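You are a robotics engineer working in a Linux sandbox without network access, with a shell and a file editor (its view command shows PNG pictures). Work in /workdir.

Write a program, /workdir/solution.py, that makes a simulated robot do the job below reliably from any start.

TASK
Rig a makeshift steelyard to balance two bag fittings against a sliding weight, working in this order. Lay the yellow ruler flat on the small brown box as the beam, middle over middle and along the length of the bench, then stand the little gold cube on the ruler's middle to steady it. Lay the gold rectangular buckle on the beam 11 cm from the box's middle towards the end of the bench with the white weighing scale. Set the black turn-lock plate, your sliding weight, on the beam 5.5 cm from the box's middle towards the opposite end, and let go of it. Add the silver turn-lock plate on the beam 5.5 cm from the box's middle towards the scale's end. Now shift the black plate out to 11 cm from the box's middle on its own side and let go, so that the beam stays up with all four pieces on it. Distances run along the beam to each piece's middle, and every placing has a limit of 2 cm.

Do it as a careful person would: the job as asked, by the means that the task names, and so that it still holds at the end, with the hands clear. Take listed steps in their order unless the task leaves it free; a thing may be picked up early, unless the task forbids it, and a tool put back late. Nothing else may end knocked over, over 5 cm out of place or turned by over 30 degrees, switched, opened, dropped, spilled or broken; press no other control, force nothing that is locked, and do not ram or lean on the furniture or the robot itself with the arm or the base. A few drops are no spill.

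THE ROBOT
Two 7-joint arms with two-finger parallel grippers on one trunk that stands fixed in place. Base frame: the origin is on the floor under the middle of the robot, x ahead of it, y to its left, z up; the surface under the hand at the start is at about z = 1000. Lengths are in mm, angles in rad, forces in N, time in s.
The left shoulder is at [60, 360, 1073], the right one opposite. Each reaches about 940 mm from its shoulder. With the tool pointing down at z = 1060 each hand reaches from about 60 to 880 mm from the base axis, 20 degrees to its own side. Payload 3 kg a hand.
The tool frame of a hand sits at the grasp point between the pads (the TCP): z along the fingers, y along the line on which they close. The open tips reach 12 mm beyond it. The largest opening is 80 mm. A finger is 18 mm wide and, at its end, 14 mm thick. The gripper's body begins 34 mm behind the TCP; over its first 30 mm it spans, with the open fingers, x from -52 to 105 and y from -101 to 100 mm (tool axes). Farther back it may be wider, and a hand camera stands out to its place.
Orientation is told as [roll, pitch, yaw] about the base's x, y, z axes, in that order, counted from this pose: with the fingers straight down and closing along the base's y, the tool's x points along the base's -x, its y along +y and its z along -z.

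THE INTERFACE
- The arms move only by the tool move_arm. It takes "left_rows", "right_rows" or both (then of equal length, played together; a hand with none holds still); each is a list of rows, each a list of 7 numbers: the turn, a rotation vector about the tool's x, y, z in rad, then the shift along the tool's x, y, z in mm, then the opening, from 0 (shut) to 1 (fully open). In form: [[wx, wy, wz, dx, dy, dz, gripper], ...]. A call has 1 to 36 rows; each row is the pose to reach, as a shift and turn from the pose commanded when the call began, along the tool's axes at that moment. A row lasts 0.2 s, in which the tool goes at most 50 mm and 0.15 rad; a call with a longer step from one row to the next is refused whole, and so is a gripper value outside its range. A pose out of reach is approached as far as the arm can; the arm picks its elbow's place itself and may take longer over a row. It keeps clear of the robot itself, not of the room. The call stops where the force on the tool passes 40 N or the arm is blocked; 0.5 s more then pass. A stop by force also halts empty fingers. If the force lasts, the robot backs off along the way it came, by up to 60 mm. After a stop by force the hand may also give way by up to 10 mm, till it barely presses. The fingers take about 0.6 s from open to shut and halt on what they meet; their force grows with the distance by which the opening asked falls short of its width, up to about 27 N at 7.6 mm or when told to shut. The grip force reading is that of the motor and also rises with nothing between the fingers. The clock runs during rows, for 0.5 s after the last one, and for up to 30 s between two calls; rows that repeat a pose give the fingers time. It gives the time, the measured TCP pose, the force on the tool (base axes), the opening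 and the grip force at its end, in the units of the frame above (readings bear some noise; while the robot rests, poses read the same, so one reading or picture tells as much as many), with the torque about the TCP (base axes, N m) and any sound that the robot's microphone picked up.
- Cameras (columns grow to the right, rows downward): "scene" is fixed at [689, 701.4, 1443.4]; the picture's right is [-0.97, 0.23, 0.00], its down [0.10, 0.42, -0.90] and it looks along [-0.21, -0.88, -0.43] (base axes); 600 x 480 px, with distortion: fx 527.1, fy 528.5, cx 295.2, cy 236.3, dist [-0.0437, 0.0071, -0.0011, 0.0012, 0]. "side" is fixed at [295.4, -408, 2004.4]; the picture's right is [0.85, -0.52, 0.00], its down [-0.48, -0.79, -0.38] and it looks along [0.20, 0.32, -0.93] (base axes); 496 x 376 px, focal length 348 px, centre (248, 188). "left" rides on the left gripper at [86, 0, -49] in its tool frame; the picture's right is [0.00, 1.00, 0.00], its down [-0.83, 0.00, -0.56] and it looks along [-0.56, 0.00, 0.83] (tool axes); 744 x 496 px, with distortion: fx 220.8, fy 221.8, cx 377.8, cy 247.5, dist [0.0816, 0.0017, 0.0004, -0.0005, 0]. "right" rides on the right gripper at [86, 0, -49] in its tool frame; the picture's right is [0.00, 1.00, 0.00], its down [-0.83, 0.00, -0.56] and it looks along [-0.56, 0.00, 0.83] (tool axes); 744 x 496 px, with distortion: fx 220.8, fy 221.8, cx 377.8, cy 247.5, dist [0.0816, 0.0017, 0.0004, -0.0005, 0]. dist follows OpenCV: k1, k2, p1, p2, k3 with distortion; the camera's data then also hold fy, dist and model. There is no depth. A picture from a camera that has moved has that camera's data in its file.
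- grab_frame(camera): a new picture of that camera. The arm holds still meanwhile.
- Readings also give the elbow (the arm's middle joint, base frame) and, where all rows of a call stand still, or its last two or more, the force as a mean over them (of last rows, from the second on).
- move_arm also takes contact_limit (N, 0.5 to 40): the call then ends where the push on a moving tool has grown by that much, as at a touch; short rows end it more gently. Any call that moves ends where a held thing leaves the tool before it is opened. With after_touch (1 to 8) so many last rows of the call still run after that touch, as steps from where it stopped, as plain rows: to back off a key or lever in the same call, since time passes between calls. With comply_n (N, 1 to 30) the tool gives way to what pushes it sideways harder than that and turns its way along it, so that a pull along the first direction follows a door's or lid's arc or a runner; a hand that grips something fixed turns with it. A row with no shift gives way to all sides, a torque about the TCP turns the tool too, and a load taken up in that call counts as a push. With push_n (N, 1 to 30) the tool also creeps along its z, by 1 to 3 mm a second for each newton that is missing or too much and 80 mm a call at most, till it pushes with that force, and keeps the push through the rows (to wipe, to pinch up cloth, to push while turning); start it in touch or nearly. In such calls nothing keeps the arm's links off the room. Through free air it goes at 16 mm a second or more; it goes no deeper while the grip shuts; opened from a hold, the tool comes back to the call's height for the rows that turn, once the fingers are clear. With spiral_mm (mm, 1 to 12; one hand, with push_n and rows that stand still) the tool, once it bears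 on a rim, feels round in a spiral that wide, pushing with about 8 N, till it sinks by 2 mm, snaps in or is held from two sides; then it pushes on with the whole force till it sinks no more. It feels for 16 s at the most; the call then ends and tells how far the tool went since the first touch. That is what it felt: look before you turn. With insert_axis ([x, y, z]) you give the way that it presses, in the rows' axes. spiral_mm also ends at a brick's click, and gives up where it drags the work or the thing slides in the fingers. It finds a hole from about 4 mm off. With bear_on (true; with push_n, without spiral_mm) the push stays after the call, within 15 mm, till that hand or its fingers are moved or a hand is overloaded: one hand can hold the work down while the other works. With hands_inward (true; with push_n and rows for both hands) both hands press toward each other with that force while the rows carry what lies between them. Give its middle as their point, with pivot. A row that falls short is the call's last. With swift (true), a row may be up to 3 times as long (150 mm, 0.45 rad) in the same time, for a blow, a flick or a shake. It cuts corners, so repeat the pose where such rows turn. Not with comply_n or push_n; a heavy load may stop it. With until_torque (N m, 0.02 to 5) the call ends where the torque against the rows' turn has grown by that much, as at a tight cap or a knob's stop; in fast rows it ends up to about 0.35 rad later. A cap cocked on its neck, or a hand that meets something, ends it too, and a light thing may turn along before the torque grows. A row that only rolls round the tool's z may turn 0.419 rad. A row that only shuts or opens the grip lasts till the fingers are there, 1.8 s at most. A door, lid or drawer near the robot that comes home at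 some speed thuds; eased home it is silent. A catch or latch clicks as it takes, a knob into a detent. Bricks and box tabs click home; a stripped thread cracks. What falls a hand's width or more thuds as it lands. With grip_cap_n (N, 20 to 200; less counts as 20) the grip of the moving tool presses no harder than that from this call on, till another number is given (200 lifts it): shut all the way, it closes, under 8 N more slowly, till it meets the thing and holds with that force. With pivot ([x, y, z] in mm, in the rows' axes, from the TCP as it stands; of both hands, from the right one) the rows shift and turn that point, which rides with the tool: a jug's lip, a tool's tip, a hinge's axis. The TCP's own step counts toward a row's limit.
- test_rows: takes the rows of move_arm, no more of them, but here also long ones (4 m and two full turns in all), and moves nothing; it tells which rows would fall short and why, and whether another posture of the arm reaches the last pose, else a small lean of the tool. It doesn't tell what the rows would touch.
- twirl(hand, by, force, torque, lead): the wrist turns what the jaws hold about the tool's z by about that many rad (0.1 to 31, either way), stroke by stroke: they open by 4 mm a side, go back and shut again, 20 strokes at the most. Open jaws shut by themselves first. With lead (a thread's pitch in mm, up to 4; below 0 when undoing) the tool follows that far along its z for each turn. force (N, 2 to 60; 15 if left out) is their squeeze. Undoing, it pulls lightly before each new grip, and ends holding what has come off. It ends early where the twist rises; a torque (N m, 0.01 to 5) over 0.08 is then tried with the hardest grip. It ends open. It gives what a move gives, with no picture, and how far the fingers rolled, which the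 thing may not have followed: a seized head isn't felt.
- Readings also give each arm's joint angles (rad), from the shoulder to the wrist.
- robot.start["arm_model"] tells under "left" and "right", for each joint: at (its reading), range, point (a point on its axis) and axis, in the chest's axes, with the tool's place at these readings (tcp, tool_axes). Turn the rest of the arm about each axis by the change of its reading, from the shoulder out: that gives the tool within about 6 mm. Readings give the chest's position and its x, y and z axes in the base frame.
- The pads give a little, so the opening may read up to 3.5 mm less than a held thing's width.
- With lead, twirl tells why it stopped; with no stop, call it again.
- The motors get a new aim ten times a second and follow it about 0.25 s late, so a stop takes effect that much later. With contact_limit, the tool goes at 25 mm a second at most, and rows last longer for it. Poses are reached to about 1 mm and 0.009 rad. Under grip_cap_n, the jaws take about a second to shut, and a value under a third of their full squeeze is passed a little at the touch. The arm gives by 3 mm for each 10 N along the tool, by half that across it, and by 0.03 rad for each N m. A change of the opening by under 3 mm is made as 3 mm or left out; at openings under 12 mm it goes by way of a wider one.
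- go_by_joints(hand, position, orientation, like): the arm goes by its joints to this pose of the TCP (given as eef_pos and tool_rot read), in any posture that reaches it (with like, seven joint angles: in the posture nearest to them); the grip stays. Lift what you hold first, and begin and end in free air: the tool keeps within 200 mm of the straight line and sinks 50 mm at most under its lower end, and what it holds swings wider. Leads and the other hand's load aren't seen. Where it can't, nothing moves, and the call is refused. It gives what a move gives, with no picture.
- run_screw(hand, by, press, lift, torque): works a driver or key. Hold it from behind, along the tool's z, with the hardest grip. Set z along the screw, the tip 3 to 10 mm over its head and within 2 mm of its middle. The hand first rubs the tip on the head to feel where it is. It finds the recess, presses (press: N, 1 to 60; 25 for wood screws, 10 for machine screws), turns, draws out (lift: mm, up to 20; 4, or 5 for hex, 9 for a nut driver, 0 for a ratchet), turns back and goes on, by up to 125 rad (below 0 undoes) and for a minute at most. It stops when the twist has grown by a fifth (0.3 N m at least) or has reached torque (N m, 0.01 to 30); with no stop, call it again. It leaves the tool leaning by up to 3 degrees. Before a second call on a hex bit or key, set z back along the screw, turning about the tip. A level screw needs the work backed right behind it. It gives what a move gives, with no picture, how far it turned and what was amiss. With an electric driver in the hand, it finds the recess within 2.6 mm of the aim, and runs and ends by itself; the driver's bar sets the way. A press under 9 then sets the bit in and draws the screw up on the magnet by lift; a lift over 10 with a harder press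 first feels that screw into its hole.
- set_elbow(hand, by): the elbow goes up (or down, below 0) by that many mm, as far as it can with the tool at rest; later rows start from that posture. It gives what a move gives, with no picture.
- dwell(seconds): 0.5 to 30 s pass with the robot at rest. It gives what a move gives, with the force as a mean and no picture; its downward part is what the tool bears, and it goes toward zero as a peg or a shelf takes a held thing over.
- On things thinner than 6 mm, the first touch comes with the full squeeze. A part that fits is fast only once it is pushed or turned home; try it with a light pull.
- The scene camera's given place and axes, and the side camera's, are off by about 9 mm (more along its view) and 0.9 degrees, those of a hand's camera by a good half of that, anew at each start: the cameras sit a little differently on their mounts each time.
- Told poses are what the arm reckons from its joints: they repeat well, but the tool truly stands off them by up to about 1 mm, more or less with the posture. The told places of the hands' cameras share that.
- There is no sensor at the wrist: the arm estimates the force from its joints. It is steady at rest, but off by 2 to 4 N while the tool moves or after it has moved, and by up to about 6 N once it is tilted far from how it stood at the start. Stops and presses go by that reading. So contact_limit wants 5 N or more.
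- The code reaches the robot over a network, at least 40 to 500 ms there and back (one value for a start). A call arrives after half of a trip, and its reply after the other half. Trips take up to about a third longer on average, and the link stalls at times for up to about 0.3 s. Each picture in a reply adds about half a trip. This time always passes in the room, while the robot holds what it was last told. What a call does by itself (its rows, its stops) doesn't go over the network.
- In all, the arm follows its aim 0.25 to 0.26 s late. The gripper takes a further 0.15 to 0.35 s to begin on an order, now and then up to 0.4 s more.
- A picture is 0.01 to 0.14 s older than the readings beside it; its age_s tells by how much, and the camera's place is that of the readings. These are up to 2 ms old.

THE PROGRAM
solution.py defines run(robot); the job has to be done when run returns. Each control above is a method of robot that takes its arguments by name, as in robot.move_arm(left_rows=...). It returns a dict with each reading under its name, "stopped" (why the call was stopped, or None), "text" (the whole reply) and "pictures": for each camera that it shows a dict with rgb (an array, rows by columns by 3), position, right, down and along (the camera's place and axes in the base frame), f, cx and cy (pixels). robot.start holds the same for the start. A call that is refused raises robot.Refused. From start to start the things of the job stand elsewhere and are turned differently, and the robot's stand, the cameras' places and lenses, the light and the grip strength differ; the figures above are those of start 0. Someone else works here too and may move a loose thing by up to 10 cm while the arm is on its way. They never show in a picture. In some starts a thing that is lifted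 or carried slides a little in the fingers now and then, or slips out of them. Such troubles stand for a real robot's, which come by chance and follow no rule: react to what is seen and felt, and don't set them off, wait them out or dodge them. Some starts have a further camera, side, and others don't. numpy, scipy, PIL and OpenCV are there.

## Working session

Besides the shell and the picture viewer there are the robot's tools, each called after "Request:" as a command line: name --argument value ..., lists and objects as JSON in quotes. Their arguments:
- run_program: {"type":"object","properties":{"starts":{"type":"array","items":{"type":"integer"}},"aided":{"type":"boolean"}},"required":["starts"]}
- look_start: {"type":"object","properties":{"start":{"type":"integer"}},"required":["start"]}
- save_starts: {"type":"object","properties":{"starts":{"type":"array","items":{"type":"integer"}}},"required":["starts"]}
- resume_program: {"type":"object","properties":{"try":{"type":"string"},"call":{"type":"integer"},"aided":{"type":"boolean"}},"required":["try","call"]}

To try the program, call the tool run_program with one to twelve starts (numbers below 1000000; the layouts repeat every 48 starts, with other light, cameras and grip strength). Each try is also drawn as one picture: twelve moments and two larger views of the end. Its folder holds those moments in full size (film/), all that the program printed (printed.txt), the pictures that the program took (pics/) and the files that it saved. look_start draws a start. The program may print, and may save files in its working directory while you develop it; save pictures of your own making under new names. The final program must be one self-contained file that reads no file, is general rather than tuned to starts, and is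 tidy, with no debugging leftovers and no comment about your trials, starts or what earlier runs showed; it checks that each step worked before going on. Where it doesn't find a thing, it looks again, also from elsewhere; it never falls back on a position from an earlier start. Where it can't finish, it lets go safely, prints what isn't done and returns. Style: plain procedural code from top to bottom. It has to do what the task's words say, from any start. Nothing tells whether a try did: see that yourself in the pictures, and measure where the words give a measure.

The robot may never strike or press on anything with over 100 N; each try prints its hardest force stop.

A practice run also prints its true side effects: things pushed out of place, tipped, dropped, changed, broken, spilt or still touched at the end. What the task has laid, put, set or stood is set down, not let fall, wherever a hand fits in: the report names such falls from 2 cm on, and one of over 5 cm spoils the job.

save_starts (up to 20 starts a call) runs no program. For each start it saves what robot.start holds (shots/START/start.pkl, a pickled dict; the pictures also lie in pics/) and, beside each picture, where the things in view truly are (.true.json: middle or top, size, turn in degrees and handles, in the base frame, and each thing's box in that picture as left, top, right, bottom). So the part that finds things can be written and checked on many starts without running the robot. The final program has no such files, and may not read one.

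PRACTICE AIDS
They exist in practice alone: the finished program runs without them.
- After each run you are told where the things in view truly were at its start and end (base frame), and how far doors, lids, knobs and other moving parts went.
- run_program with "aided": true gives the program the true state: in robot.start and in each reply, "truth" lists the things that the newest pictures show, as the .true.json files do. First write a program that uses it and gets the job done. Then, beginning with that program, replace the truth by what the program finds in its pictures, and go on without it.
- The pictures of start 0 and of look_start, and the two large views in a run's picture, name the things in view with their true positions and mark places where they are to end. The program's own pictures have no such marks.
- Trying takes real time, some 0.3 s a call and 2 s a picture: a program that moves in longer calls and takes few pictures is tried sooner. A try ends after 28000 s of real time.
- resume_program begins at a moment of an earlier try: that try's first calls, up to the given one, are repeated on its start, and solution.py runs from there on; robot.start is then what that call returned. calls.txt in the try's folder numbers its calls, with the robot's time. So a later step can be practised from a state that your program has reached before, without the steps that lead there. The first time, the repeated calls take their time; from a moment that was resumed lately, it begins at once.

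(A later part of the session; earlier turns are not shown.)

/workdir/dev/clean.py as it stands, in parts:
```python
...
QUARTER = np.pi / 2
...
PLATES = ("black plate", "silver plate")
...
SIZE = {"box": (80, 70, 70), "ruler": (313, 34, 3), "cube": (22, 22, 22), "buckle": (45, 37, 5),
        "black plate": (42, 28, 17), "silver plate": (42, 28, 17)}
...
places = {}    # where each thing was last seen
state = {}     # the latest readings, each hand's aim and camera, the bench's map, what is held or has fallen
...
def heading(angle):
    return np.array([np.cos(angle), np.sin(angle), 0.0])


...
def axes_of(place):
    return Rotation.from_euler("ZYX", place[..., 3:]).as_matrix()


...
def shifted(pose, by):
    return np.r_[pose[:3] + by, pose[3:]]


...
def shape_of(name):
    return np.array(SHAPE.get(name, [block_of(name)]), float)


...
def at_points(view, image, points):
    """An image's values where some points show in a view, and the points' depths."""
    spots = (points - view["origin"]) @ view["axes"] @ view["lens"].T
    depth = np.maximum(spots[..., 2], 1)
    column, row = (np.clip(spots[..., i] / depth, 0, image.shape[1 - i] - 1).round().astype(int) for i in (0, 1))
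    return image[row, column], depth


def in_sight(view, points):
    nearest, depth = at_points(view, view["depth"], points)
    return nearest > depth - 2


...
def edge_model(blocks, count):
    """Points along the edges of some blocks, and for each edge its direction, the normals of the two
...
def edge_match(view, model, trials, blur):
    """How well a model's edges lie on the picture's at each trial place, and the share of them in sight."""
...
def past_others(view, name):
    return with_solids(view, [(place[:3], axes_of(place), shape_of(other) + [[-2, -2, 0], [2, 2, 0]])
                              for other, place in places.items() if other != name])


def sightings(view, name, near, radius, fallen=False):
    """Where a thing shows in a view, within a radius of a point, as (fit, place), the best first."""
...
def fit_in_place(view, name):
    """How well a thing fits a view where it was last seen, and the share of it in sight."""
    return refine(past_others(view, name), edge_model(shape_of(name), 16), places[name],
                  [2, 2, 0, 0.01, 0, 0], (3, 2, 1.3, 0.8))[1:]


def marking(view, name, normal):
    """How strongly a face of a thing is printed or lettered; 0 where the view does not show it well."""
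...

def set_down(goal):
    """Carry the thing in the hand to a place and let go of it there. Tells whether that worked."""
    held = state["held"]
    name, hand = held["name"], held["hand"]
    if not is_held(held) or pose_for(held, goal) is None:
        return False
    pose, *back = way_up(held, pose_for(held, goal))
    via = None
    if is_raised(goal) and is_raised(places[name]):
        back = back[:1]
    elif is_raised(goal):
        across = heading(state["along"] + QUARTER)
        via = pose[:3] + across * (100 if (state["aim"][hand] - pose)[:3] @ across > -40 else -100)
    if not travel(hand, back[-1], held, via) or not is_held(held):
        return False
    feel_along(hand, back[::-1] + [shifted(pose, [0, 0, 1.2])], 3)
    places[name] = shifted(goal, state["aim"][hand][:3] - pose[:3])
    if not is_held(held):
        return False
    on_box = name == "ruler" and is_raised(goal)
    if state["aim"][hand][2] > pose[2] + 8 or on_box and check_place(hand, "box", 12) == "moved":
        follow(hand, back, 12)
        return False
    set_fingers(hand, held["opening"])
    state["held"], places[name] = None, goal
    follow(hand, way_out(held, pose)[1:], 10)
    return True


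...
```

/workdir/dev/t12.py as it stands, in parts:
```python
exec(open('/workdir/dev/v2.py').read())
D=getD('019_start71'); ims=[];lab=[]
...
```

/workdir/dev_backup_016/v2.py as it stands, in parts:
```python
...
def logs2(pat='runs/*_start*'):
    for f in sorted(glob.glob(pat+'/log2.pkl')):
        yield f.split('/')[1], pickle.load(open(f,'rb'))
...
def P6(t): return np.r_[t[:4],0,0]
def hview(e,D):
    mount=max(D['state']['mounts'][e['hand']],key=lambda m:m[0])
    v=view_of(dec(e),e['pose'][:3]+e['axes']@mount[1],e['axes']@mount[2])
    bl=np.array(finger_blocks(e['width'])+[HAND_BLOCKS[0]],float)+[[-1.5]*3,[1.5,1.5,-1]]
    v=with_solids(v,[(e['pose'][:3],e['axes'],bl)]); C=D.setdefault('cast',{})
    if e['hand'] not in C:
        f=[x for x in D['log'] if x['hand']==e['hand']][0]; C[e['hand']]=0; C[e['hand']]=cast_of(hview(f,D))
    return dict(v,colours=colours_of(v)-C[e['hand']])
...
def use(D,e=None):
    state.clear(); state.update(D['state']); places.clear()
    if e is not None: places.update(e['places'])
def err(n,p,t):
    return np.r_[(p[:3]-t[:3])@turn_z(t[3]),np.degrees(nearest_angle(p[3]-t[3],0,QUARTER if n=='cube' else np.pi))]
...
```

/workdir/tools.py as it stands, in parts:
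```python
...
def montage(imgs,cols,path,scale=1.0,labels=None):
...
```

View /workdir/v/t12.png

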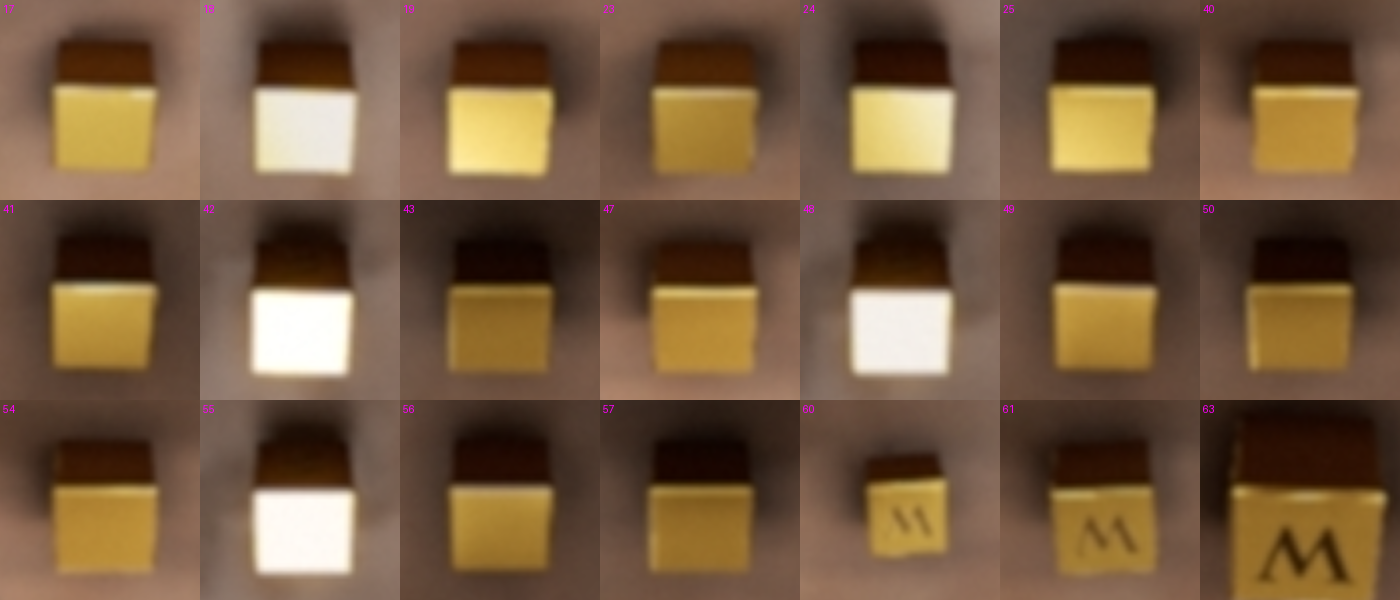

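```bash
cd /workdir; mkdir -p dev_backup_019; cp dev/p*.py dev_backup_019/; cat > dev/t13.py <<'EOF'
exec(open('/workdir/dev/v2.py').read())
ims=[];lab=[];rows=[]
for run,D in logs2('runs/01[789]_*'):
    for i,e in enumerate(D['log']):
        if e['tag']==['set_down']:
            use(D,e); v=hview(e,D); t=P6(e['truth']['box']); places['box']=t
            vv=past_others(v,'box'); m=edge_model(shape_of('box'),16)
            ds=np.arange(-110,111,2.0)
            tr=np.array([shifted(t,heading(state['along'])*d+heading(state['along']+QUARTER)*c) for d in ds for c in (-2,0,2)])
            f,s=edge_match(vv,m,tr,1.3); f=f.reshape(-1,3).max(1); s=s.reshape(-1,3).max(1)
            near=np.abs(ds)<=6; far=np.abs(ds)>=30
            print(run,i,'true fit %.2f seen %.2f'%(f[near].max(),s[near].max()),'best far %.2f at %d'%(f[far].max(),ds[far][f[far].argmax()]), 'off',((e['pose'][:3]-t[:3])@e['axes'][:,0]).round())
            if len(ims)<12: ims.append(np.clip(v['rgb'],0,255).astype(np.uint8)); lab.append(run)
montage(ims,4,'v/t13.png',scale=0.5,labels=lab)
EOF
python dev/t13.py; grep -l "FIND box" runs/*/dbg.txt; ls runs | wc -l
```

```text
017_start48 12 true fit 0.19 seen 0.38 best far 0.10 at -60 off 2.0
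017_start48 13 true fit 0.17 seen 0.44 best far 0.11 at -58 off 2.0
017_start49 13 true fit 0.14 seen 0.34 best far 0.11 at -52 off 4.0
017_start49 14 true fit 0.17 seen 0.38 best far 0.11 at -52 off 4.0
017_start50 12 true fit 0.16 seen 0.38 best far 0.08 at 32 off 1.0
017_start50 13 true fit 0.11 seen 0.42 best far 0.11 at -80 off 1.0
017_start51 15 true fit 0.13 seen 0.38 best far 0.09 at -56 off 1.0
017_start51 16 true fit 0.17 seen 0.42 best far 0.08 at -80 off 1.0
017_start52 14 true fit 0.08 seen 0.25 best far 0.06 at -64 off 21.0
017_start52 15 true fit 0.08 seen 0.30 best far 0.12 at -82 off 19.0
017_start53 22 true fit 0.20 seen 0.30 best far 0.08 at -34 off 23.0
017_start53 23 true fit 0.19 seen 0.37 best far 0.07 at -82 off 22.0
017_start54 10 true fit 0.10 seen 0.36 best far 0.06 at -46 off 2.0
017_start54 11 true fit 0.12 seen 0.40 best far 0.10 at -52 off 2.0
017_start55 18 true fit 0.23 seen 0.38 best far 0.13 at -50 off 1.0
017_start55 19 true fit 0.22 seen 0.42 best far 0.15 at -50 off 0.0
017_start56 10 true fit 0.22 seen 0.42 best far 0.12 at -52 off -0.0
017_start56 11 true fit 0.23 seen 0.45 best far 0.15 at -52 off -1.0
017_start57 21 true fit 0.21 seen 0.37 best far 0.13 at -54 off 1.0
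017_start57 22 true fit 0.20 seen 0.41 best far 0.11 at -54 off 2.0
017_start58 10 true fit 0.13 seen 0.31 best far 0.12 at -40 off 1.0
017_start58 11 true fit 0.10 seen 0.35 best far 0.11 at -50 off 1.0
017_start59 13 true fit 0.21 seen 0.38 best far 0.14 at -46 off 2.0
017_start59 14 true fit 0.12 seen 0.41 best far 0.09 at -82 off 1.0
018_start60 15 true fit 0.12 seen 0.40 best far 0.06 at -54 off -0.0
018_start60 16 true fit 0.12 seen 0.46 best far 0.07 at -56 off -0.0
018_start61 13 true fit 0.23 seen 0.38 best far 0.12 at -52 off 0.0
018_start61 14 true fit 0.24 seen 0.42 best far 0.13 at -80 off 0.0
018_start62 14 true fit 0.17 seen 0.35 best far 0.13 at -50 off 2.0
018_start62 15 true fit 0.14 seen 0.39 best far 0.11 at -50 off 1.0
018_start63 14 true fit 0.15 seen 0.36 best far 0.11 at -54 off 1.0
018_start63 15 true fit 0.14 seen 0.41 best far 0.14 at -52 off 2.0
018_start64 10 true fit 0.19 seen 0.34 best far 0.15 at -40 off 0.0
018_start64 11 true fit 0.15 seen 0.38 best far 0.18 at -50 off -1.0
018_start65 12 true fit 0.20 seen 0.38 best far 0.17 at -46 off -1.0
018_start65 13 true fit 0.17 seen 0.41 best far 0.16 at -56 off -1.0
018_start66 14 true fit 0.20 seen 0.38 best far 0.13 at -46 off 1.0
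018_start66 15 true fit 0.18 seen 0.42 best far 0.13 at -50 off 2.0
018_start67 10 true fit 0.22 seen 0.37 best far 0.18 at -46 off 1.0
018_start67 11 true fit 0.19 seen 0.42 best far 0.13 at -48 off 1.0
018_start68 15 true fit 0.14 seen 0.37 best far 0.07 at -54 off 2.0
018_start68 16 true fit 0.15 seen 0.40 best far 0.12 at -50 off 1.0
018_start69 10 true fit 0.10 seen 0.35 best far 0.08 at -48 off 2.0
018_start69 11 true fit 0.10 seen 0.39 best far 0.11 at -50 off 2.0
018_start69 17 true fit 0.12 seen 0.33 best far 0.09 at -46 off -0.0
018_start69 18 true fit 0.10 seen 0.37 best far 0.10 at -80 off -1.0
018_start70 13 true fit 0.22 seen 0.34 best far 0.13 at -50 off 4.0
018_start70 14 true fit 0.20 seen 0.40 best far 0.15 at -52 off 3.0
018_start71 10 true fit 0.16 seen 0.35 best far 0.11 at -50 off 3.0
018_start71 11 true fit 0.17 seen 0.40 best far 0.17 at -50 off 3.0
019_start13 12 true fit 0.08 seen 0.46 best far 0.08 at -48 off -2.0
019_start29 10 true fit 0.17 seen 0.39 best far 0.12 at -48 off 1.0
019_start34 27 true fit 0.13 seen 0.38 best far 0.12 at -50 off 2.0
019_start35 24 true fit 0.21 seen 0.39 best far 0.08 at 52 off 0.0
019_start53 12 true fit 0.36 seen 0.87 best far 0.05 at -86 off -24.0
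019_start53 19 true fit 0.10 seen 0.26 best far 0.05 at 92 off 39.0
019_start57 28 true fit 0.13 seen 0.30 best far 0.04 at 86 off 37.0
019_start59 14 true fit 0.14 seen 0.41 best far 0.11 at -50 off 1.0
019_start60 15 true fit 0.09 seen 0.45 best far 0.05 at -60 off 1.0
019_start65 14 true fit 0.14 seen 0.42 best far 0.15 at -46 off -1.0
019_start68 15 true fit 0.10 seen 0.40 best far 0.09 at -52 off 1.0
019_start69 10 true fit 0.10 seen 0.39 best far 0.11 at -52 off 2.0
019_start71 10 true fit 0.18 seen 0.40 best far 0.16 at -52 off 2.0
runs/011_start13/dbg.txt
runs/019_start69/dbg.txt
101
```

View /workdir/v/t13.png

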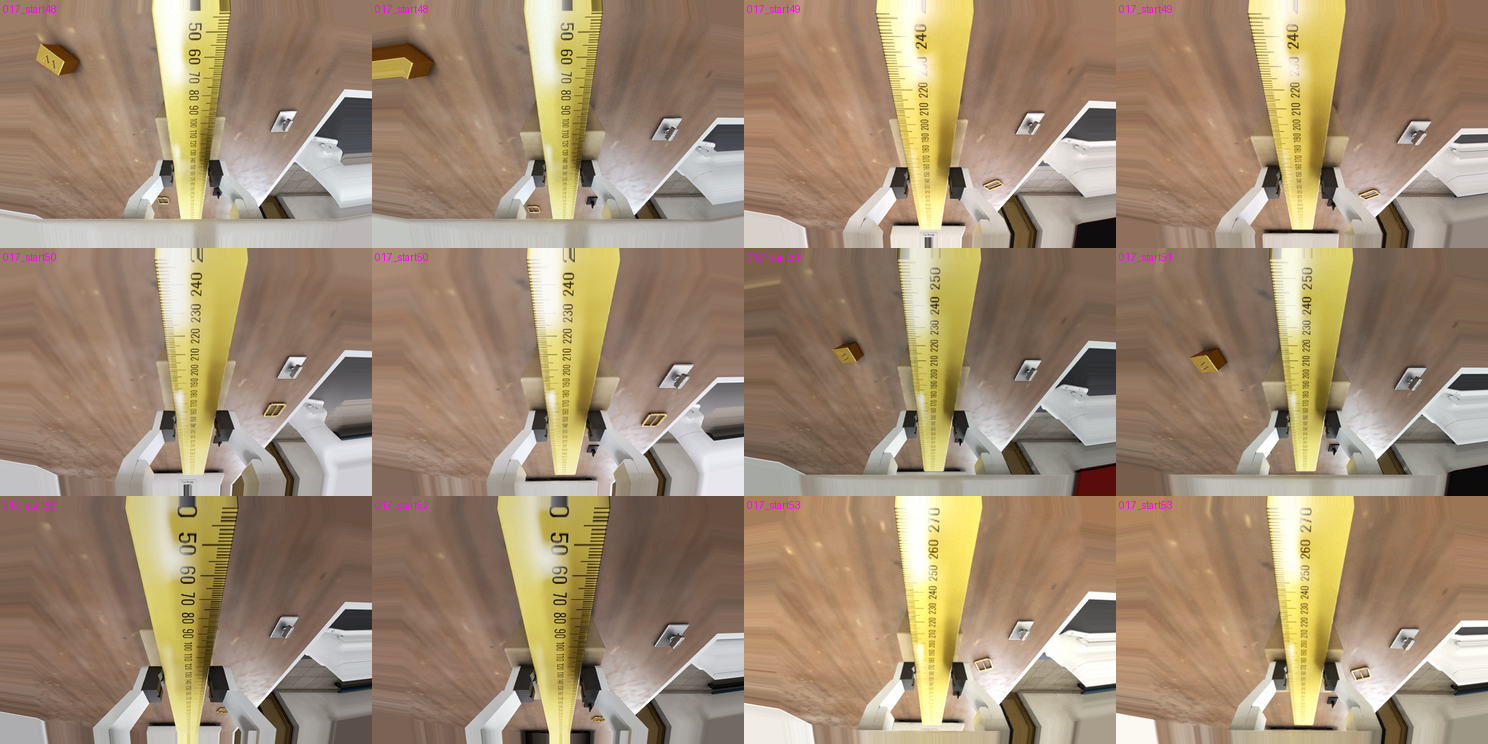

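```bash
cd /workdir; cat > dev/t14.py <<'EOF'
exec(open('/workdir/dev/v2.py').read())
res=[]
for run,D in logs2('runs/01[678]_*'):
    out=[]
    for i in (0,4):
        e=D['log'][i]; use(D,D['log'][8]); v=hview(e,D); 
        if 'box' not in D['log'][8]['truth']: continue
        t=P6(D['log'][8]['truth']['box']); places['box']=t
        of,seen=fit_in_place(v,'box')
        s=sightings(v,'box',t,130)
        a='%.2f/%.2f '%(of,seen)+('fit %.2f err %s'%(s[0][0],err('box',s[0][1],t).round()) if s else 'NONE')
        places['box']=shifted(t,[0,60,0]); of,seen=fit_in_place(v,'box'); s=sightings(v,'box',places['box'],130)
        out.append(a+' | sh %.2f '%of+('%.0f'%np.linalg.norm(s[0][1][:2]-t[:2]) if s else 'NONE'))
    print(run[1:],' || '.join(out))
EOF
python dev/t14.py
cat > dev/t15.py <<'EOF'
exec(open('/workdir/dev/v2.py').read())
def mk(view,name,normal):
    size, place = np.array(SIZE[name]), places[name]
    ticks = [np.arange(-half, half + 0.1, 0.5) for half in (size / 2 - 3) * np.equal(normal, 0)]
    face = np.stack(np.meshgrid(*ticks), -1).squeeze() + np.add(normal, [0, 0, 1]) * size / 2
    points = face @ axes_of(place).T + place[:3]
    clear = cv2.erode(np.uint8(in_sight(past_others(view, name), points)), np.ones((15, 15)))[4:-4, 4:-4] > 0
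    shade = np.log(at_points(view, cv2.GaussianBlur(view["rgb"].sum(2), (0, 0), 0.7), points)[0] + 24)
    return clear.mean(), (cv2.GaussianBlur(shade, (0, 0), 1) - cv2.GaussianBlur(shade, (0, 0), 3))[4:-4, 4:-4][clear].std(), marking(view,name,normal)
up=[];down=[]
for run,D in logs2('runs/01[0-9]_*'):
    for i,e in enumerate(D['log']):
        if e['tag'] in (['pick_up'],['set_down']) and 'ruler' in e['truth'] and (abs(e['width']-51)<1 and e['pose'][2]<1020 or abs(e['width']-33)<1 and e['pose'][2]<1090):
            t=e['truth']['ruler']; p=P6(t)
            if np.linalg.norm(e['pose'][:2]-t[:2])>130 or abs((e['pose'][:3]-p[:3])@heading(p[3]+QUARTER))>8 or 5<t[4]<175: continue
            use(D,e); v=hview(e,D); places['ruler']=p if t[4]<90 else shifted(p,[0,0,e['pose'][2]-12-p[2]])
            (up if t[4]<90 else down).append((*[round(float(x),4) for x in mk(v,'ruler',(0,0,1))],run[1:],i,e['tag'][0]))
print(len(up),sorted(up,key=lambda u:u[1])[:10],np.median([u[1] for u in up])); print(sorted(up)[:5]); print(down)
EOF
python dev/t15.py
```

```text
16_start27 0.26/0.56 NONE | sh 0.03 NONE || 0.45/0.93 fit 0.46 err [ 3. -7.  0.  0.] | sh 0.04 7
16_start28 0.26/0.62 NONE | sh 0.08 NONE || 0.55/1.00 fit 0.55 err [-2. -2.  0. -1.] | sh 0.04 3
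16_start34 0.58/1.00 fit 0.59 err [5. 2. 0. 0.] | sh 0.06 5 || 0.21/0.46 NONE | sh 0.03 NONE
16_start35 0.36/0.68 fit 0.39 err [-5.  7.  0.  1.] | sh 0.06 9 || 0.46/0.67 fit 0.48 err [-7.  4.  0.  1.] | sh 0.03 8
16_start36 0.00/0.02 NONE | sh 0.00 NONE || 0.47/1.00 fit 0.49 err [-5.  4.  0. -1.] | sh 0.07 7
16_start37 0.50/1.00 fit 0.65 err [12.  3.  0.  0.] | sh 0.14 12 || 0.47/0.90 fit 0.47 err [-8.  1.  0. -1.] | sh 0.06 8
16_start38 0.19/1.00 fit 0.61 err [13. 12.  0. -0.] | sh 0.06 17 || 0.48/0.87 fit 0.49 err [-4. -3.  0.  1.] | sh 0.05 5
16_start39 0.56/1.00 fit 0.56 err [-1. -0.  0.  1.] | sh 0.09 1 || 0.37/0.70 fit 0.43 err [-7. -2.  0.  1.] | sh 0.03 NONE
16_start4 0.40/0.46 NONE | sh 0.01 NONE || 0.41/0.75 fit 0.52 err [-6.  7.  0. -0.] | sh 0.05 9
16_start8 0.45/1.00 fit 0.47 err [-7.  3.  0.  1.] | sh 0.09 7 || 0.21/0.47 NONE | sh 0.01 NONE
17_start48 0.62/1.00 fit 0.62 err [6. 1. 0. 0.] | sh 0.06 6 || 0.15/0.87 fit 0.49 err [-10.  13.   0.  -1.] | sh 0.05 16
17_start49 0.06/0.34 NONE | sh 0.00 NONE || 0.25/0.73 NONE | sh 0.05 NONE
17_start50 0.51/0.81 fit 0.52 err [10. -1.  0.  1.] | sh 0.09 9 || 0.15/0.28 NONE | sh 0.02 NONE
17_start51 0.41/0.47 NONE | sh 0.02 NONE || 0.43/0.73 fit 0.43 err [-0. -5.  0. -1.] | sh 0.04 5
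17_start52 0.14/0.38 NONE | sh 0.04 NONE || 0.31/0.81 NONE | sh 0.07 NONE
17_start53 0.33/0.43 NONE | sh 0.02 NONE || 0.55/1.00 fit 0.55 err [-8. -0.  0. -1.] | sh 0.06 8
17_start54 0.63/0.89 fit 0.64 err [7. 3. 0. 0.] | sh 0.06 7 || 0.29/0.71 NONE | sh 0.13 NONE
17_start55 0.36/1.00 fit 0.39 err [-8. -0.  0.  2.] | sh 0.07 NONE || 0.38/0.78 fit 0.40 err [ 3. -1.  0. -2.] | sh 0.04 NONE
17_start56 0.61/0.97 fit 0.61 err [ 5. -2.  0.  0.] | sh 0.03 5 || 0.41/0.66 fit 0.42 err [ 4. -1.  0. -2.] | sh 0.03 4
17_start57 0.51/0.85 fit 0.60 err [11.  3.  0. -0.] | sh 0.10 12 || 0.40/0.78 fit 0.40 err [ 7. -1.  0. -0.] | sh 0.08 NONE
17_start58 0.29/0.47 NONE | sh 0.06 NONE || 0.34/0.56 NONE | sh 0.05 NONE
17_start59 0.59/1.00 fit 0.60 err [11.  1.  0. -0.] | sh 0.10 11 || 0.29/0.62 fit 0.38 err [ 7. -1.  0. 87.] | sh 0.03 7
18_start60 0.40/1.00 fit 0.49 err [-8. -7.  0.  1.] | sh 0.05 NONE || 0.41/0.92 fit 0.42 err [-7.  3.  0.  0.] | sh 0.02 7
18_start61 0.56/1.00 fit 0.57 err [-1.  1.  0.  1.] | sh 0.07 2 || 0.51/1.00 fit 0.55 err [ 0. -3.  0. -2.] | sh 0.05 3
18_start62 0.18/0.47 NONE | sh 0.01 NONE || 0.33/0.85 fit 0.40 err [14. -1.  0. -1.] | sh 0.06 14
18_start63 0.62/0.83 fit 0.62 err [6. 2. 0. 1.] | sh 0.07 7 || 0.47/0.84 fit 0.49 err [ 1. -8.  0. -1.] | sh 0.05 8
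18_start64 0.48/0.88 fit 0.49 err [-2.  2.  0.  1.] | sh 0.08 3 || 0.48/0.85 fit 0.49 err [ 1. -5.  0. -0.] | sh 0.04 5
18_start65 0.13/0.40 NONE | sh 0.02 NONE || 0.09/0.42 NONE | sh 0.05 NONE
18_start66 0.62/1.00 fit 0.62 err [ 4. -2.  0.  0.] | sh 0.06 5 || 0.27/0.57 NONE | sh 0.02 NONE
18_start67 0.43/0.58 fit 0.43 err [2. 1. 0. 1.] | sh 0.05 NONE || 0.57/1.00 fit 0.57 err [ 3. -3.  0. -1.] | sh 0.05 5
18_start68 0.28/0.42 NONE | sh 0.06 NONE || 0.12/0.61 fit 0.40 err [-17.  -2.   0.   2.] | sh 0.06 NONE
18_start69 0.54/0.79 fit 0.54 err [ 6.  1.  0. -0.] | sh 0.05 NONE || 0.18/0.84 fit 0.47 err [-15.   7.   0.   2.] | sh 0.03 16
18_start70 0.35/0.64 fit 0.45 err [11.  3.  0. -1.] | sh 0.12 12 || 0.48/1.00 fit 0.49 err [-2. -3.  0.  1.] | sh 0.06 4
18_start71 0.55/0.76 fit 0.55 err [8. 2. 0. 0.] | sh 0.06 8 || 0.43/0.85 fit 0.48 err [-6.  2.  0.  1.] | sh 0.04 6
136 [(0.7856, 0.0204, 0.0204, '13_start26', 11, 'pick_up'), (0.8616, 0.0219, 0.0219, '19_start53', 11, 'pick_up'), (0.8089, 0.0224, 0.0224, '18_start71', 9, 'pick_up'), (0.4214, 0.0227, 0.0, '12_start6', 13, 'set_down'), (0.8069, 0.0228, 0.0228, '19_start71', 9, 'pick_up'), (0.8262, 0.0231, 0.0, '13_start28', 11, 'set_down'), (0.8235, 0.0231, 0.0231, '16_start36', 11, 'pick_up'), (0.6277, 0.0231, 0.0231, '19_start60', 9, 'pick_up'), (0.6291, 0.0232, 0.0232, '18_start60', 14, 'pick_up'), (0.7855, 0.0238, 0.0238, '13_start26', 13, 'set_down')] 0.029449999999999997
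[(0.4214, 0.0227, 0.0, '12_start6', 13, 'set_down'), (0.5651, 0.0277, 0.0, '16_start36', 9, 'pick_up'), (0.5926, 0.0332, 0.0332, '16_start27', 11, 'pick_up'), (0.594, 0.033, 0.033, '13_start27', 11, 'pick_up'), (0.5964, 0.0394, 0.0394, '13_start27', 13, 'set_down')]
[(0.8, 0.0036, 0.0036, '10_start6', 9, 'pick_up'), (0.7988, 0.0103, 0.0103, '10_start6', 11, 'set_down'), (0.7994, 0.0037, 0.0037, '12_start6', 11, 'pick_up'), (0.8793, 0.007, 0.007, '19_start57', 28, 'set_down')]
```

```bash
cd /workdir; cat > dev/t16.py <<'EOF'
exec(open('/workdir/dev/v2.py').read())
n=0
for run,D in logs2('runs/0*'):
    L=D['log']; n+=1
    for a,b in zip(L,L[1:]):
        for name in SIZE:
            if name in a['truth'] and name in b['truth']:
                d=b['truth'][name]-a['truth'][name]
                if np.linalg.norm(d[:2])>12 and abs(d[2])<2 and a['truth'][name][2]<1002 and not (a['tag']==['pick_up'] and a['pose'][2]<1035 and np.linalg.norm(a['pose'][:2]-a['truth'][name][:2])<110 and b['tag']!=['pick_up']) and not (a['tag']==['pick_up'] and b['tag']==['pick_up'] and a['pose'][2]<1035) and name not in PLATES:
                    print(run,name,d[:2].round(),'%.0f'%np.degrees(d[3]),a['tag'],b['tag'],'t %.0f-%.0f'%(a['time'],b['time']),'hand dist',np.linalg.norm(b['pose'][:2]-a['truth'][name][:2]).round())
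print(n)
EOF
python dev/t16.py; grep -B8 -A8 "FIND box" runs/011_start13/dbg.txt runs/019_start69/dbg.txt | cut -c1-150; sed -n 1,40p runs/019_start53/dbg.txt | cut -c1-150
```

```text
008_start7 cube [-250.  101.] 67 ['pick_up'] ['pick_up'] t 64-90 hand dist 229.0
008_start9 buckle [18. 66.] 8 ['survey'] ['pick_up'] t 27-51 hand dist 6.0
008_start9 buckle [ 4. 14.] 1 ['pick_up'] ['find'] t 51-54 hand dist 27.0
009_start11 buckle [-11. -71.] -14 ['pick_up'] ['pick_up'] t 58-68 hand dist 1.0
009_start13 buckle [-57. -40.] -27 ['survey'] ['pick_up'] t 28-50 hand dist 1.0
009_start14 ruler [ 42. -51.] -2 ['pick_up'] ['find'] t 90-106 hand dist 22.0
009_start22 ruler [-59. -12.] -1 ['survey'] ['pick_up'] t 29-52 hand dist 2.0
009_start22 ruler [-16.  -3.] 0 ['pick_up'] ['find'] t 52-57 hand dist 21.0
009_start23 cube [-39.  36.] 5 ['pick_up'] ['pick_up'] t 83-88 hand dist 1.0
013_start18 ruler [-71.  21.] 0 ['pick_up'] ['pick_up'] t 103-112 hand dist 5.0
013_start25 cube [-2. 56.] 3 ['inspect_beam'] ['pick_up'] t 115-136 hand dist 5.0
016_start4 cube [  3. -58.] -3 ['pick_up'] ['pick_up'] t 112-117 hand dist 1.0
016_start8 ruler [  3. -83.] -1 ['survey'] ['pick_up'] t 35-66 hand dist 2.0
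017_start49 ruler [ 71. -26.] 0 ['survey'] ['pick_up'] t 38-72 hand dist 1.0
017_start52 ruler [ 80. -18.] 1 ['pick_up'] ['pick_up'] t 70-80 hand dist 20.0
017_start53 ruler [-63.  61.] 0 ['pick_up'] ['pick_up'] t 132-141 hand dist 21.0
017_start55 cube [-254.   95.] 158 ['pick_up'] ['pick_up'] t 90-119 hand dist 232.0
017_start57 cube [50. -6.] 0 ['find'] ['pick_up'] t 114-122 hand dist 1.0
017_start57 cube [49. -5.] 0 ['pick_up'] ['find'] t 122-126 hand dist 33.0
017_start59 buckle [ 3. 63.] -12 ['survey'] ['pick_up'] t 34-71 hand dist 1.0
017_start59 buckle [ 1. 34.] -3 ['pick_up'] ['find'] t 71-74 hand dist 25.0
018_start61 buckle [-67. -27.] -38 ['survey'] ['pick_up'] t 37-70 hand dist 3.0
018_start62 buckle [-105.  134.] 43 ['pick_up'] ['pick_up'] t 81-115 hand dist 376.0
018_start63 buckle [57. 13.] -8 ['survey'] ['pick_up'] t 34-68 hand dist 1.0
018_start63 buckle [ 97. 127.] -115 ['pick_up'] ['pick_up'] t 78-116 hand dist 436.0
018_start66 ruler [-72.  45.] 0 ['pick_up'] ['pick_up'] t 65-73 hand dist 4.0
018_start69 ruler [ 2. 62.] 0 ['pick_up'] ['pick_up'] t 65-75 hand dist 3.0
018_start70 ruler [-24. -34.] 1 ['survey'] ['pick_up'] t 34-62 hand dist 2.0
018_start70 ruler [-18. -23.] 0 ['pick_up'] ['find'] t 62-68 hand dist 23.0
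019_start34 cube [-64.   9.] 0 ['pick_up'] ['pick_up'] t 235-240 hand dist 1.0
019_start34 cube [ -3. 164.] -1 ['pick_up'] ['find'] t 249-263 hand dist 223.0
019_start35 ruler [-44. -69.] -1 ['pick_up'] ['find'] t 67-83 hand dist 68.0
019_start53 box [-55. -31.] -7 ['survey'] ['pick_up'] t 32-70 hand dist 101.0
019_start53 box [-28. -15.] -4 ['pick_up'] ['pick_up'] t 70-80 hand dist 112.0
019_start57 ruler [89. -8.] 1 ['pick_up'] ['pick_up'] t 128-137 hand dist 2.0
019_start59 buckle [52. -4.] -8 ['pick_up'] ['pick_up'] t 71-80 hand dist 1.0
019_start68 buckle [-21. -89.] -26 ['pick_up'] ['pick_up'] t 175-184 hand dist 1.0
019_start71 cube [52. -4.] 293 ['is_face_up'] ['pick_up'] t 142-152 hand dist 1.0
019_start71 cube [32. -2.] 0 ['pick_up'] ['find'] t 152-156 hand dist 24.0
83
runs/011_start13/dbg.txt: 146.4   FIND box [ 518.  -92. 1000.] true [ 620.     0.  1000.    -1.6    0.  1035. ]
runs/011_start13/dbg.txt- 151.9      #8 see box NONE fit 0.00 0.5s
runs/011_start13/dbg.txt- 156.2      #9 see box NONE fit 0.00 0.3s
runs/011_start13/dbg.txt- 162.9      #10 see box (622 3 1000 y90) err 2 3 0 a1 fit 0.58 0.4s
runs/011_start13/dbg.txt- 172.5      #11 see box (619 1 1000 y89) err -1 1 0 a-1 fit 0.39 0.3s
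runs/011_start13/dbg.txt- 172.5 survey 63s box (619 1 1000 y89) err -1 1 0 a-1; ruler (616 -4 1070 y89) err -3 -2 0 a-1; cube (749 -367 1000 y52) err 
runs/011_start13/dbg.txt- 195.9      #12 see ruler (617 -3 1070 y89) err -2 -1 0 a0 fit 0.62 0.8s
runs/011_start13/dbg.txt- 195.9      mark ruler (0, 0, 1) 0.0148
runs/011_start13/dbg.txt- 195.9   FACE True ruler (617 -3 1070 y89) err -2 -1 0 a0
--
runs/019_start69/dbg.txt- 265.0   FIND silver plate [ 529.   24. 1060.] true [ 510   10 1000    0]
runs/019_start69/dbg.txt- 269.3      #29 see silver plate (510 9 1000 y88) err 0 -1 0 a0 fit 0.70 2.1s
runs/019_start69/dbg.txt- 273.2      #30 see silver plate (509 9 1000 y89) err -1 -1 0 a1 fit 0.59 1.2s
runs/019_start69/dbg.txt- 276.9      #31 see box NONE fit 0.00 0.7s
runs/019_start69/dbg.txt- 276.9      #31 see ruler (670 -2 1070 y88) err -2 -2 0 a0 fit 0.39 2.2s
runs/019_start69/dbg.txt- 276.9      #31 see cube (671 -1 1073 y89) err -1 -1 0 a1 fit 0.62 0.4s
runs/019_start69/dbg.txt- 276.9      #31 see buckle (669 109 1073 y90) err -4 -3 0 a0 fit 0.49 0.6s
runs/019_start69/dbg.txt- 276.9      #31 see black plate (669 -54 1073 y89) err -2 0 0 a0 fit 0.80 0.4s
runs/019_start69/dbg.txt: 276.9   FIND box [ 670.   -1. 1000.] true [ 670    0 1000    0]
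runs/019_start69/dbg.txt- 280.7      #32 see box (671 -1 1000 y89) err 1 -1 0 a0 fit 0.57 1.3s
runs/019_start69/dbg.txt- 283.2      #33 see box (670 -1 1000 y89) err 0 -1 0 a0 fit 0.48 1.6s
runs/019_start69/dbg.txt- 283.2 PLAN 0s silver plate 55 -> silver plate left turn 180 lean 0 off 0 lift 7 [ 671.5   54.2 1073.     1.6]
runs/019_start69/dbg.txt- 289.7      #34 see silver plate (509 10 1000 y88) err -1 0 0 a0 fit 0.65 0.9s
runs/019_start69/dbg.txt- 295.6      #35 see silver plate NONE fit 0.00 0.6s
runs/019_start69/dbg.txt- 298.2   pick True w 5.1 h 0.5 silver plate (509 10 1000 y88) err -1 0 0 a0
runs/019_start69/dbg.txt- 304.8    release silver plate (671 54 1074 y88) err -1 -1 0 a0 ruler tilt 0.0
runs/019_start69/dbg.txt- 308.3   set True
  31.7 survey 245s box (719 48 1000 y88) err -1 -2 0 a-1; ruler (667 -411 1000 y89) err -1 1 0 a0; cube (527 -84 1000 y82) err -3 -3 0 a1; buckle (685
  31.7 PLAN 5s ruler 0 -> buckle left turn 270 lean -20 off 0 lift 0 [ 538.9  168.2 1000.     1.6]
  70.5      #8 see buckle (688 128 1000 y180) err -1 -2 0 a0 fit 0.58 1.1s
  79.6      #9 see buckle (688 125 1000 y0) err -1 -5 0 a0 fit 0.42 0.4s
  81.7   pick True w 43.8 h -0.1 buckle (688 128 1000 y0) err -1 -2 0 a0
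  93.4    release buckle (539 168 1001 y89) err 2 0 0 a0 ruler tilt 0.0
  97.3   set True
  97.3 PLAN 1s ruler 0 -> ruler right turn 180 lean 0 off -20 lift 0 [ 718.9   48.2 1070.     4.7]
 106.3      #10 see ruler (668 -415 1000 y90) err 0 -3 0 a0 fit 0.73 1.9s
 114.9      #11 see ruler (668 -417 1000 y90) err 0 -5 0 a0 fit 0.56 2.3s
 117.2   pick True w 33.0 h -0.2 ruler (668 -411 1000 y90) err 0 1 0 a0
 129.4      #12 see box (636 3 1000 y79) err -1 -1 0 a1 fit 0.45 0.7s
 129.4    check False box moved
 131.3   set False
 131.3    STOP stopped in row 1 (right hand): the held thing left the tool; the commanded pose is now the
 132.1    TRAVEL SHORT right [ 716.6    27.2  1100.9     1.57    0.01] [ 667.82 -391.29 1035.8    -1.56    0.  ]
 132.1   set False
 135.3   FIND ruler [ 717.   27. 1101.] true [ 717   47 1000    0]
 139.8      #13 see ruler (716 49 1000 y90) err -1 2 0 a1 fit 0.74 27.3s
 151.3      #14 see ruler (716 49 1000 y90) err -1 2 0 a1 fit 0.73 12.7s
 162.5      #15 see ruler (716 48 1000 y90) err -1 1 0 a0 fit 0.70 2.7s
 162.5      mark ruler (0, 0, 1) 0.0068
 177.4    DRIFT True left [-0.98 -1.4   1.43 -0.    0.01]
 179.6      #16 see ruler (717 51 1000 y89) err 0 4 0 a0 fit 0.63 2.7s
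 179.6      mark ruler (0, 0, 1) 0.0210
 179.6   FACE True ruler (717 51 1000 y89) err 0 4 0 a0
 179.6 PLAN 45s ruler 0 -> ruler left turn 180 lean 0 off -40 lift 0 [ 635.8    3.3 1070.     1.6]
 185.5      #17 see ruler (716 50 1000 y89) err -1 3 0 a0 fit 0.74 1.6s
 194.4      #18 see ruler (716 11 1000 y89) err -1 -36 0 a0 BIG fit 0.41 0.9s
 196.1   pick True w 33.0 h 0.0 ruler (716 51 1000 y89) err 0 4 0 a0
 202.2      #19 see box NONE fit 0.00 1.7s
 202.2    release ruler (636 3 1071 y89) err 0 3 0 a-1 ruler tilt 0.0
 206.0   set True
 210.6      #20 see box (637 3 1000 y78) err 0 -1 0 a-1 fit 0.56 0.9s
 210.6      #20 see ruler (636 -2 1070 y90) err 0 -2 0 a0 fit 0.65 1.6s
 210.6 PLAN 0s cube 0 -> cube right turn 270 lean 0 off 0 lift 4 [ 635.5    3.4 1073.     1.6]
 221.6      #21 see cube (529 -81 1000 y84) err -1 0 0 a2 fit 0.54 0.2s
 226.4      #22 see cube (531 -81 1000 y84) err 1 0 0 a2 fit 0.39 0.3s
 228.2   pick True w 21.8 h 0.5 cube (529 -81 1000 y84) err -1 0 0 a-1
 234.1    release cube (636 3 1074 y90) err 0 0 0 a0 ruler tilt 0.0
```

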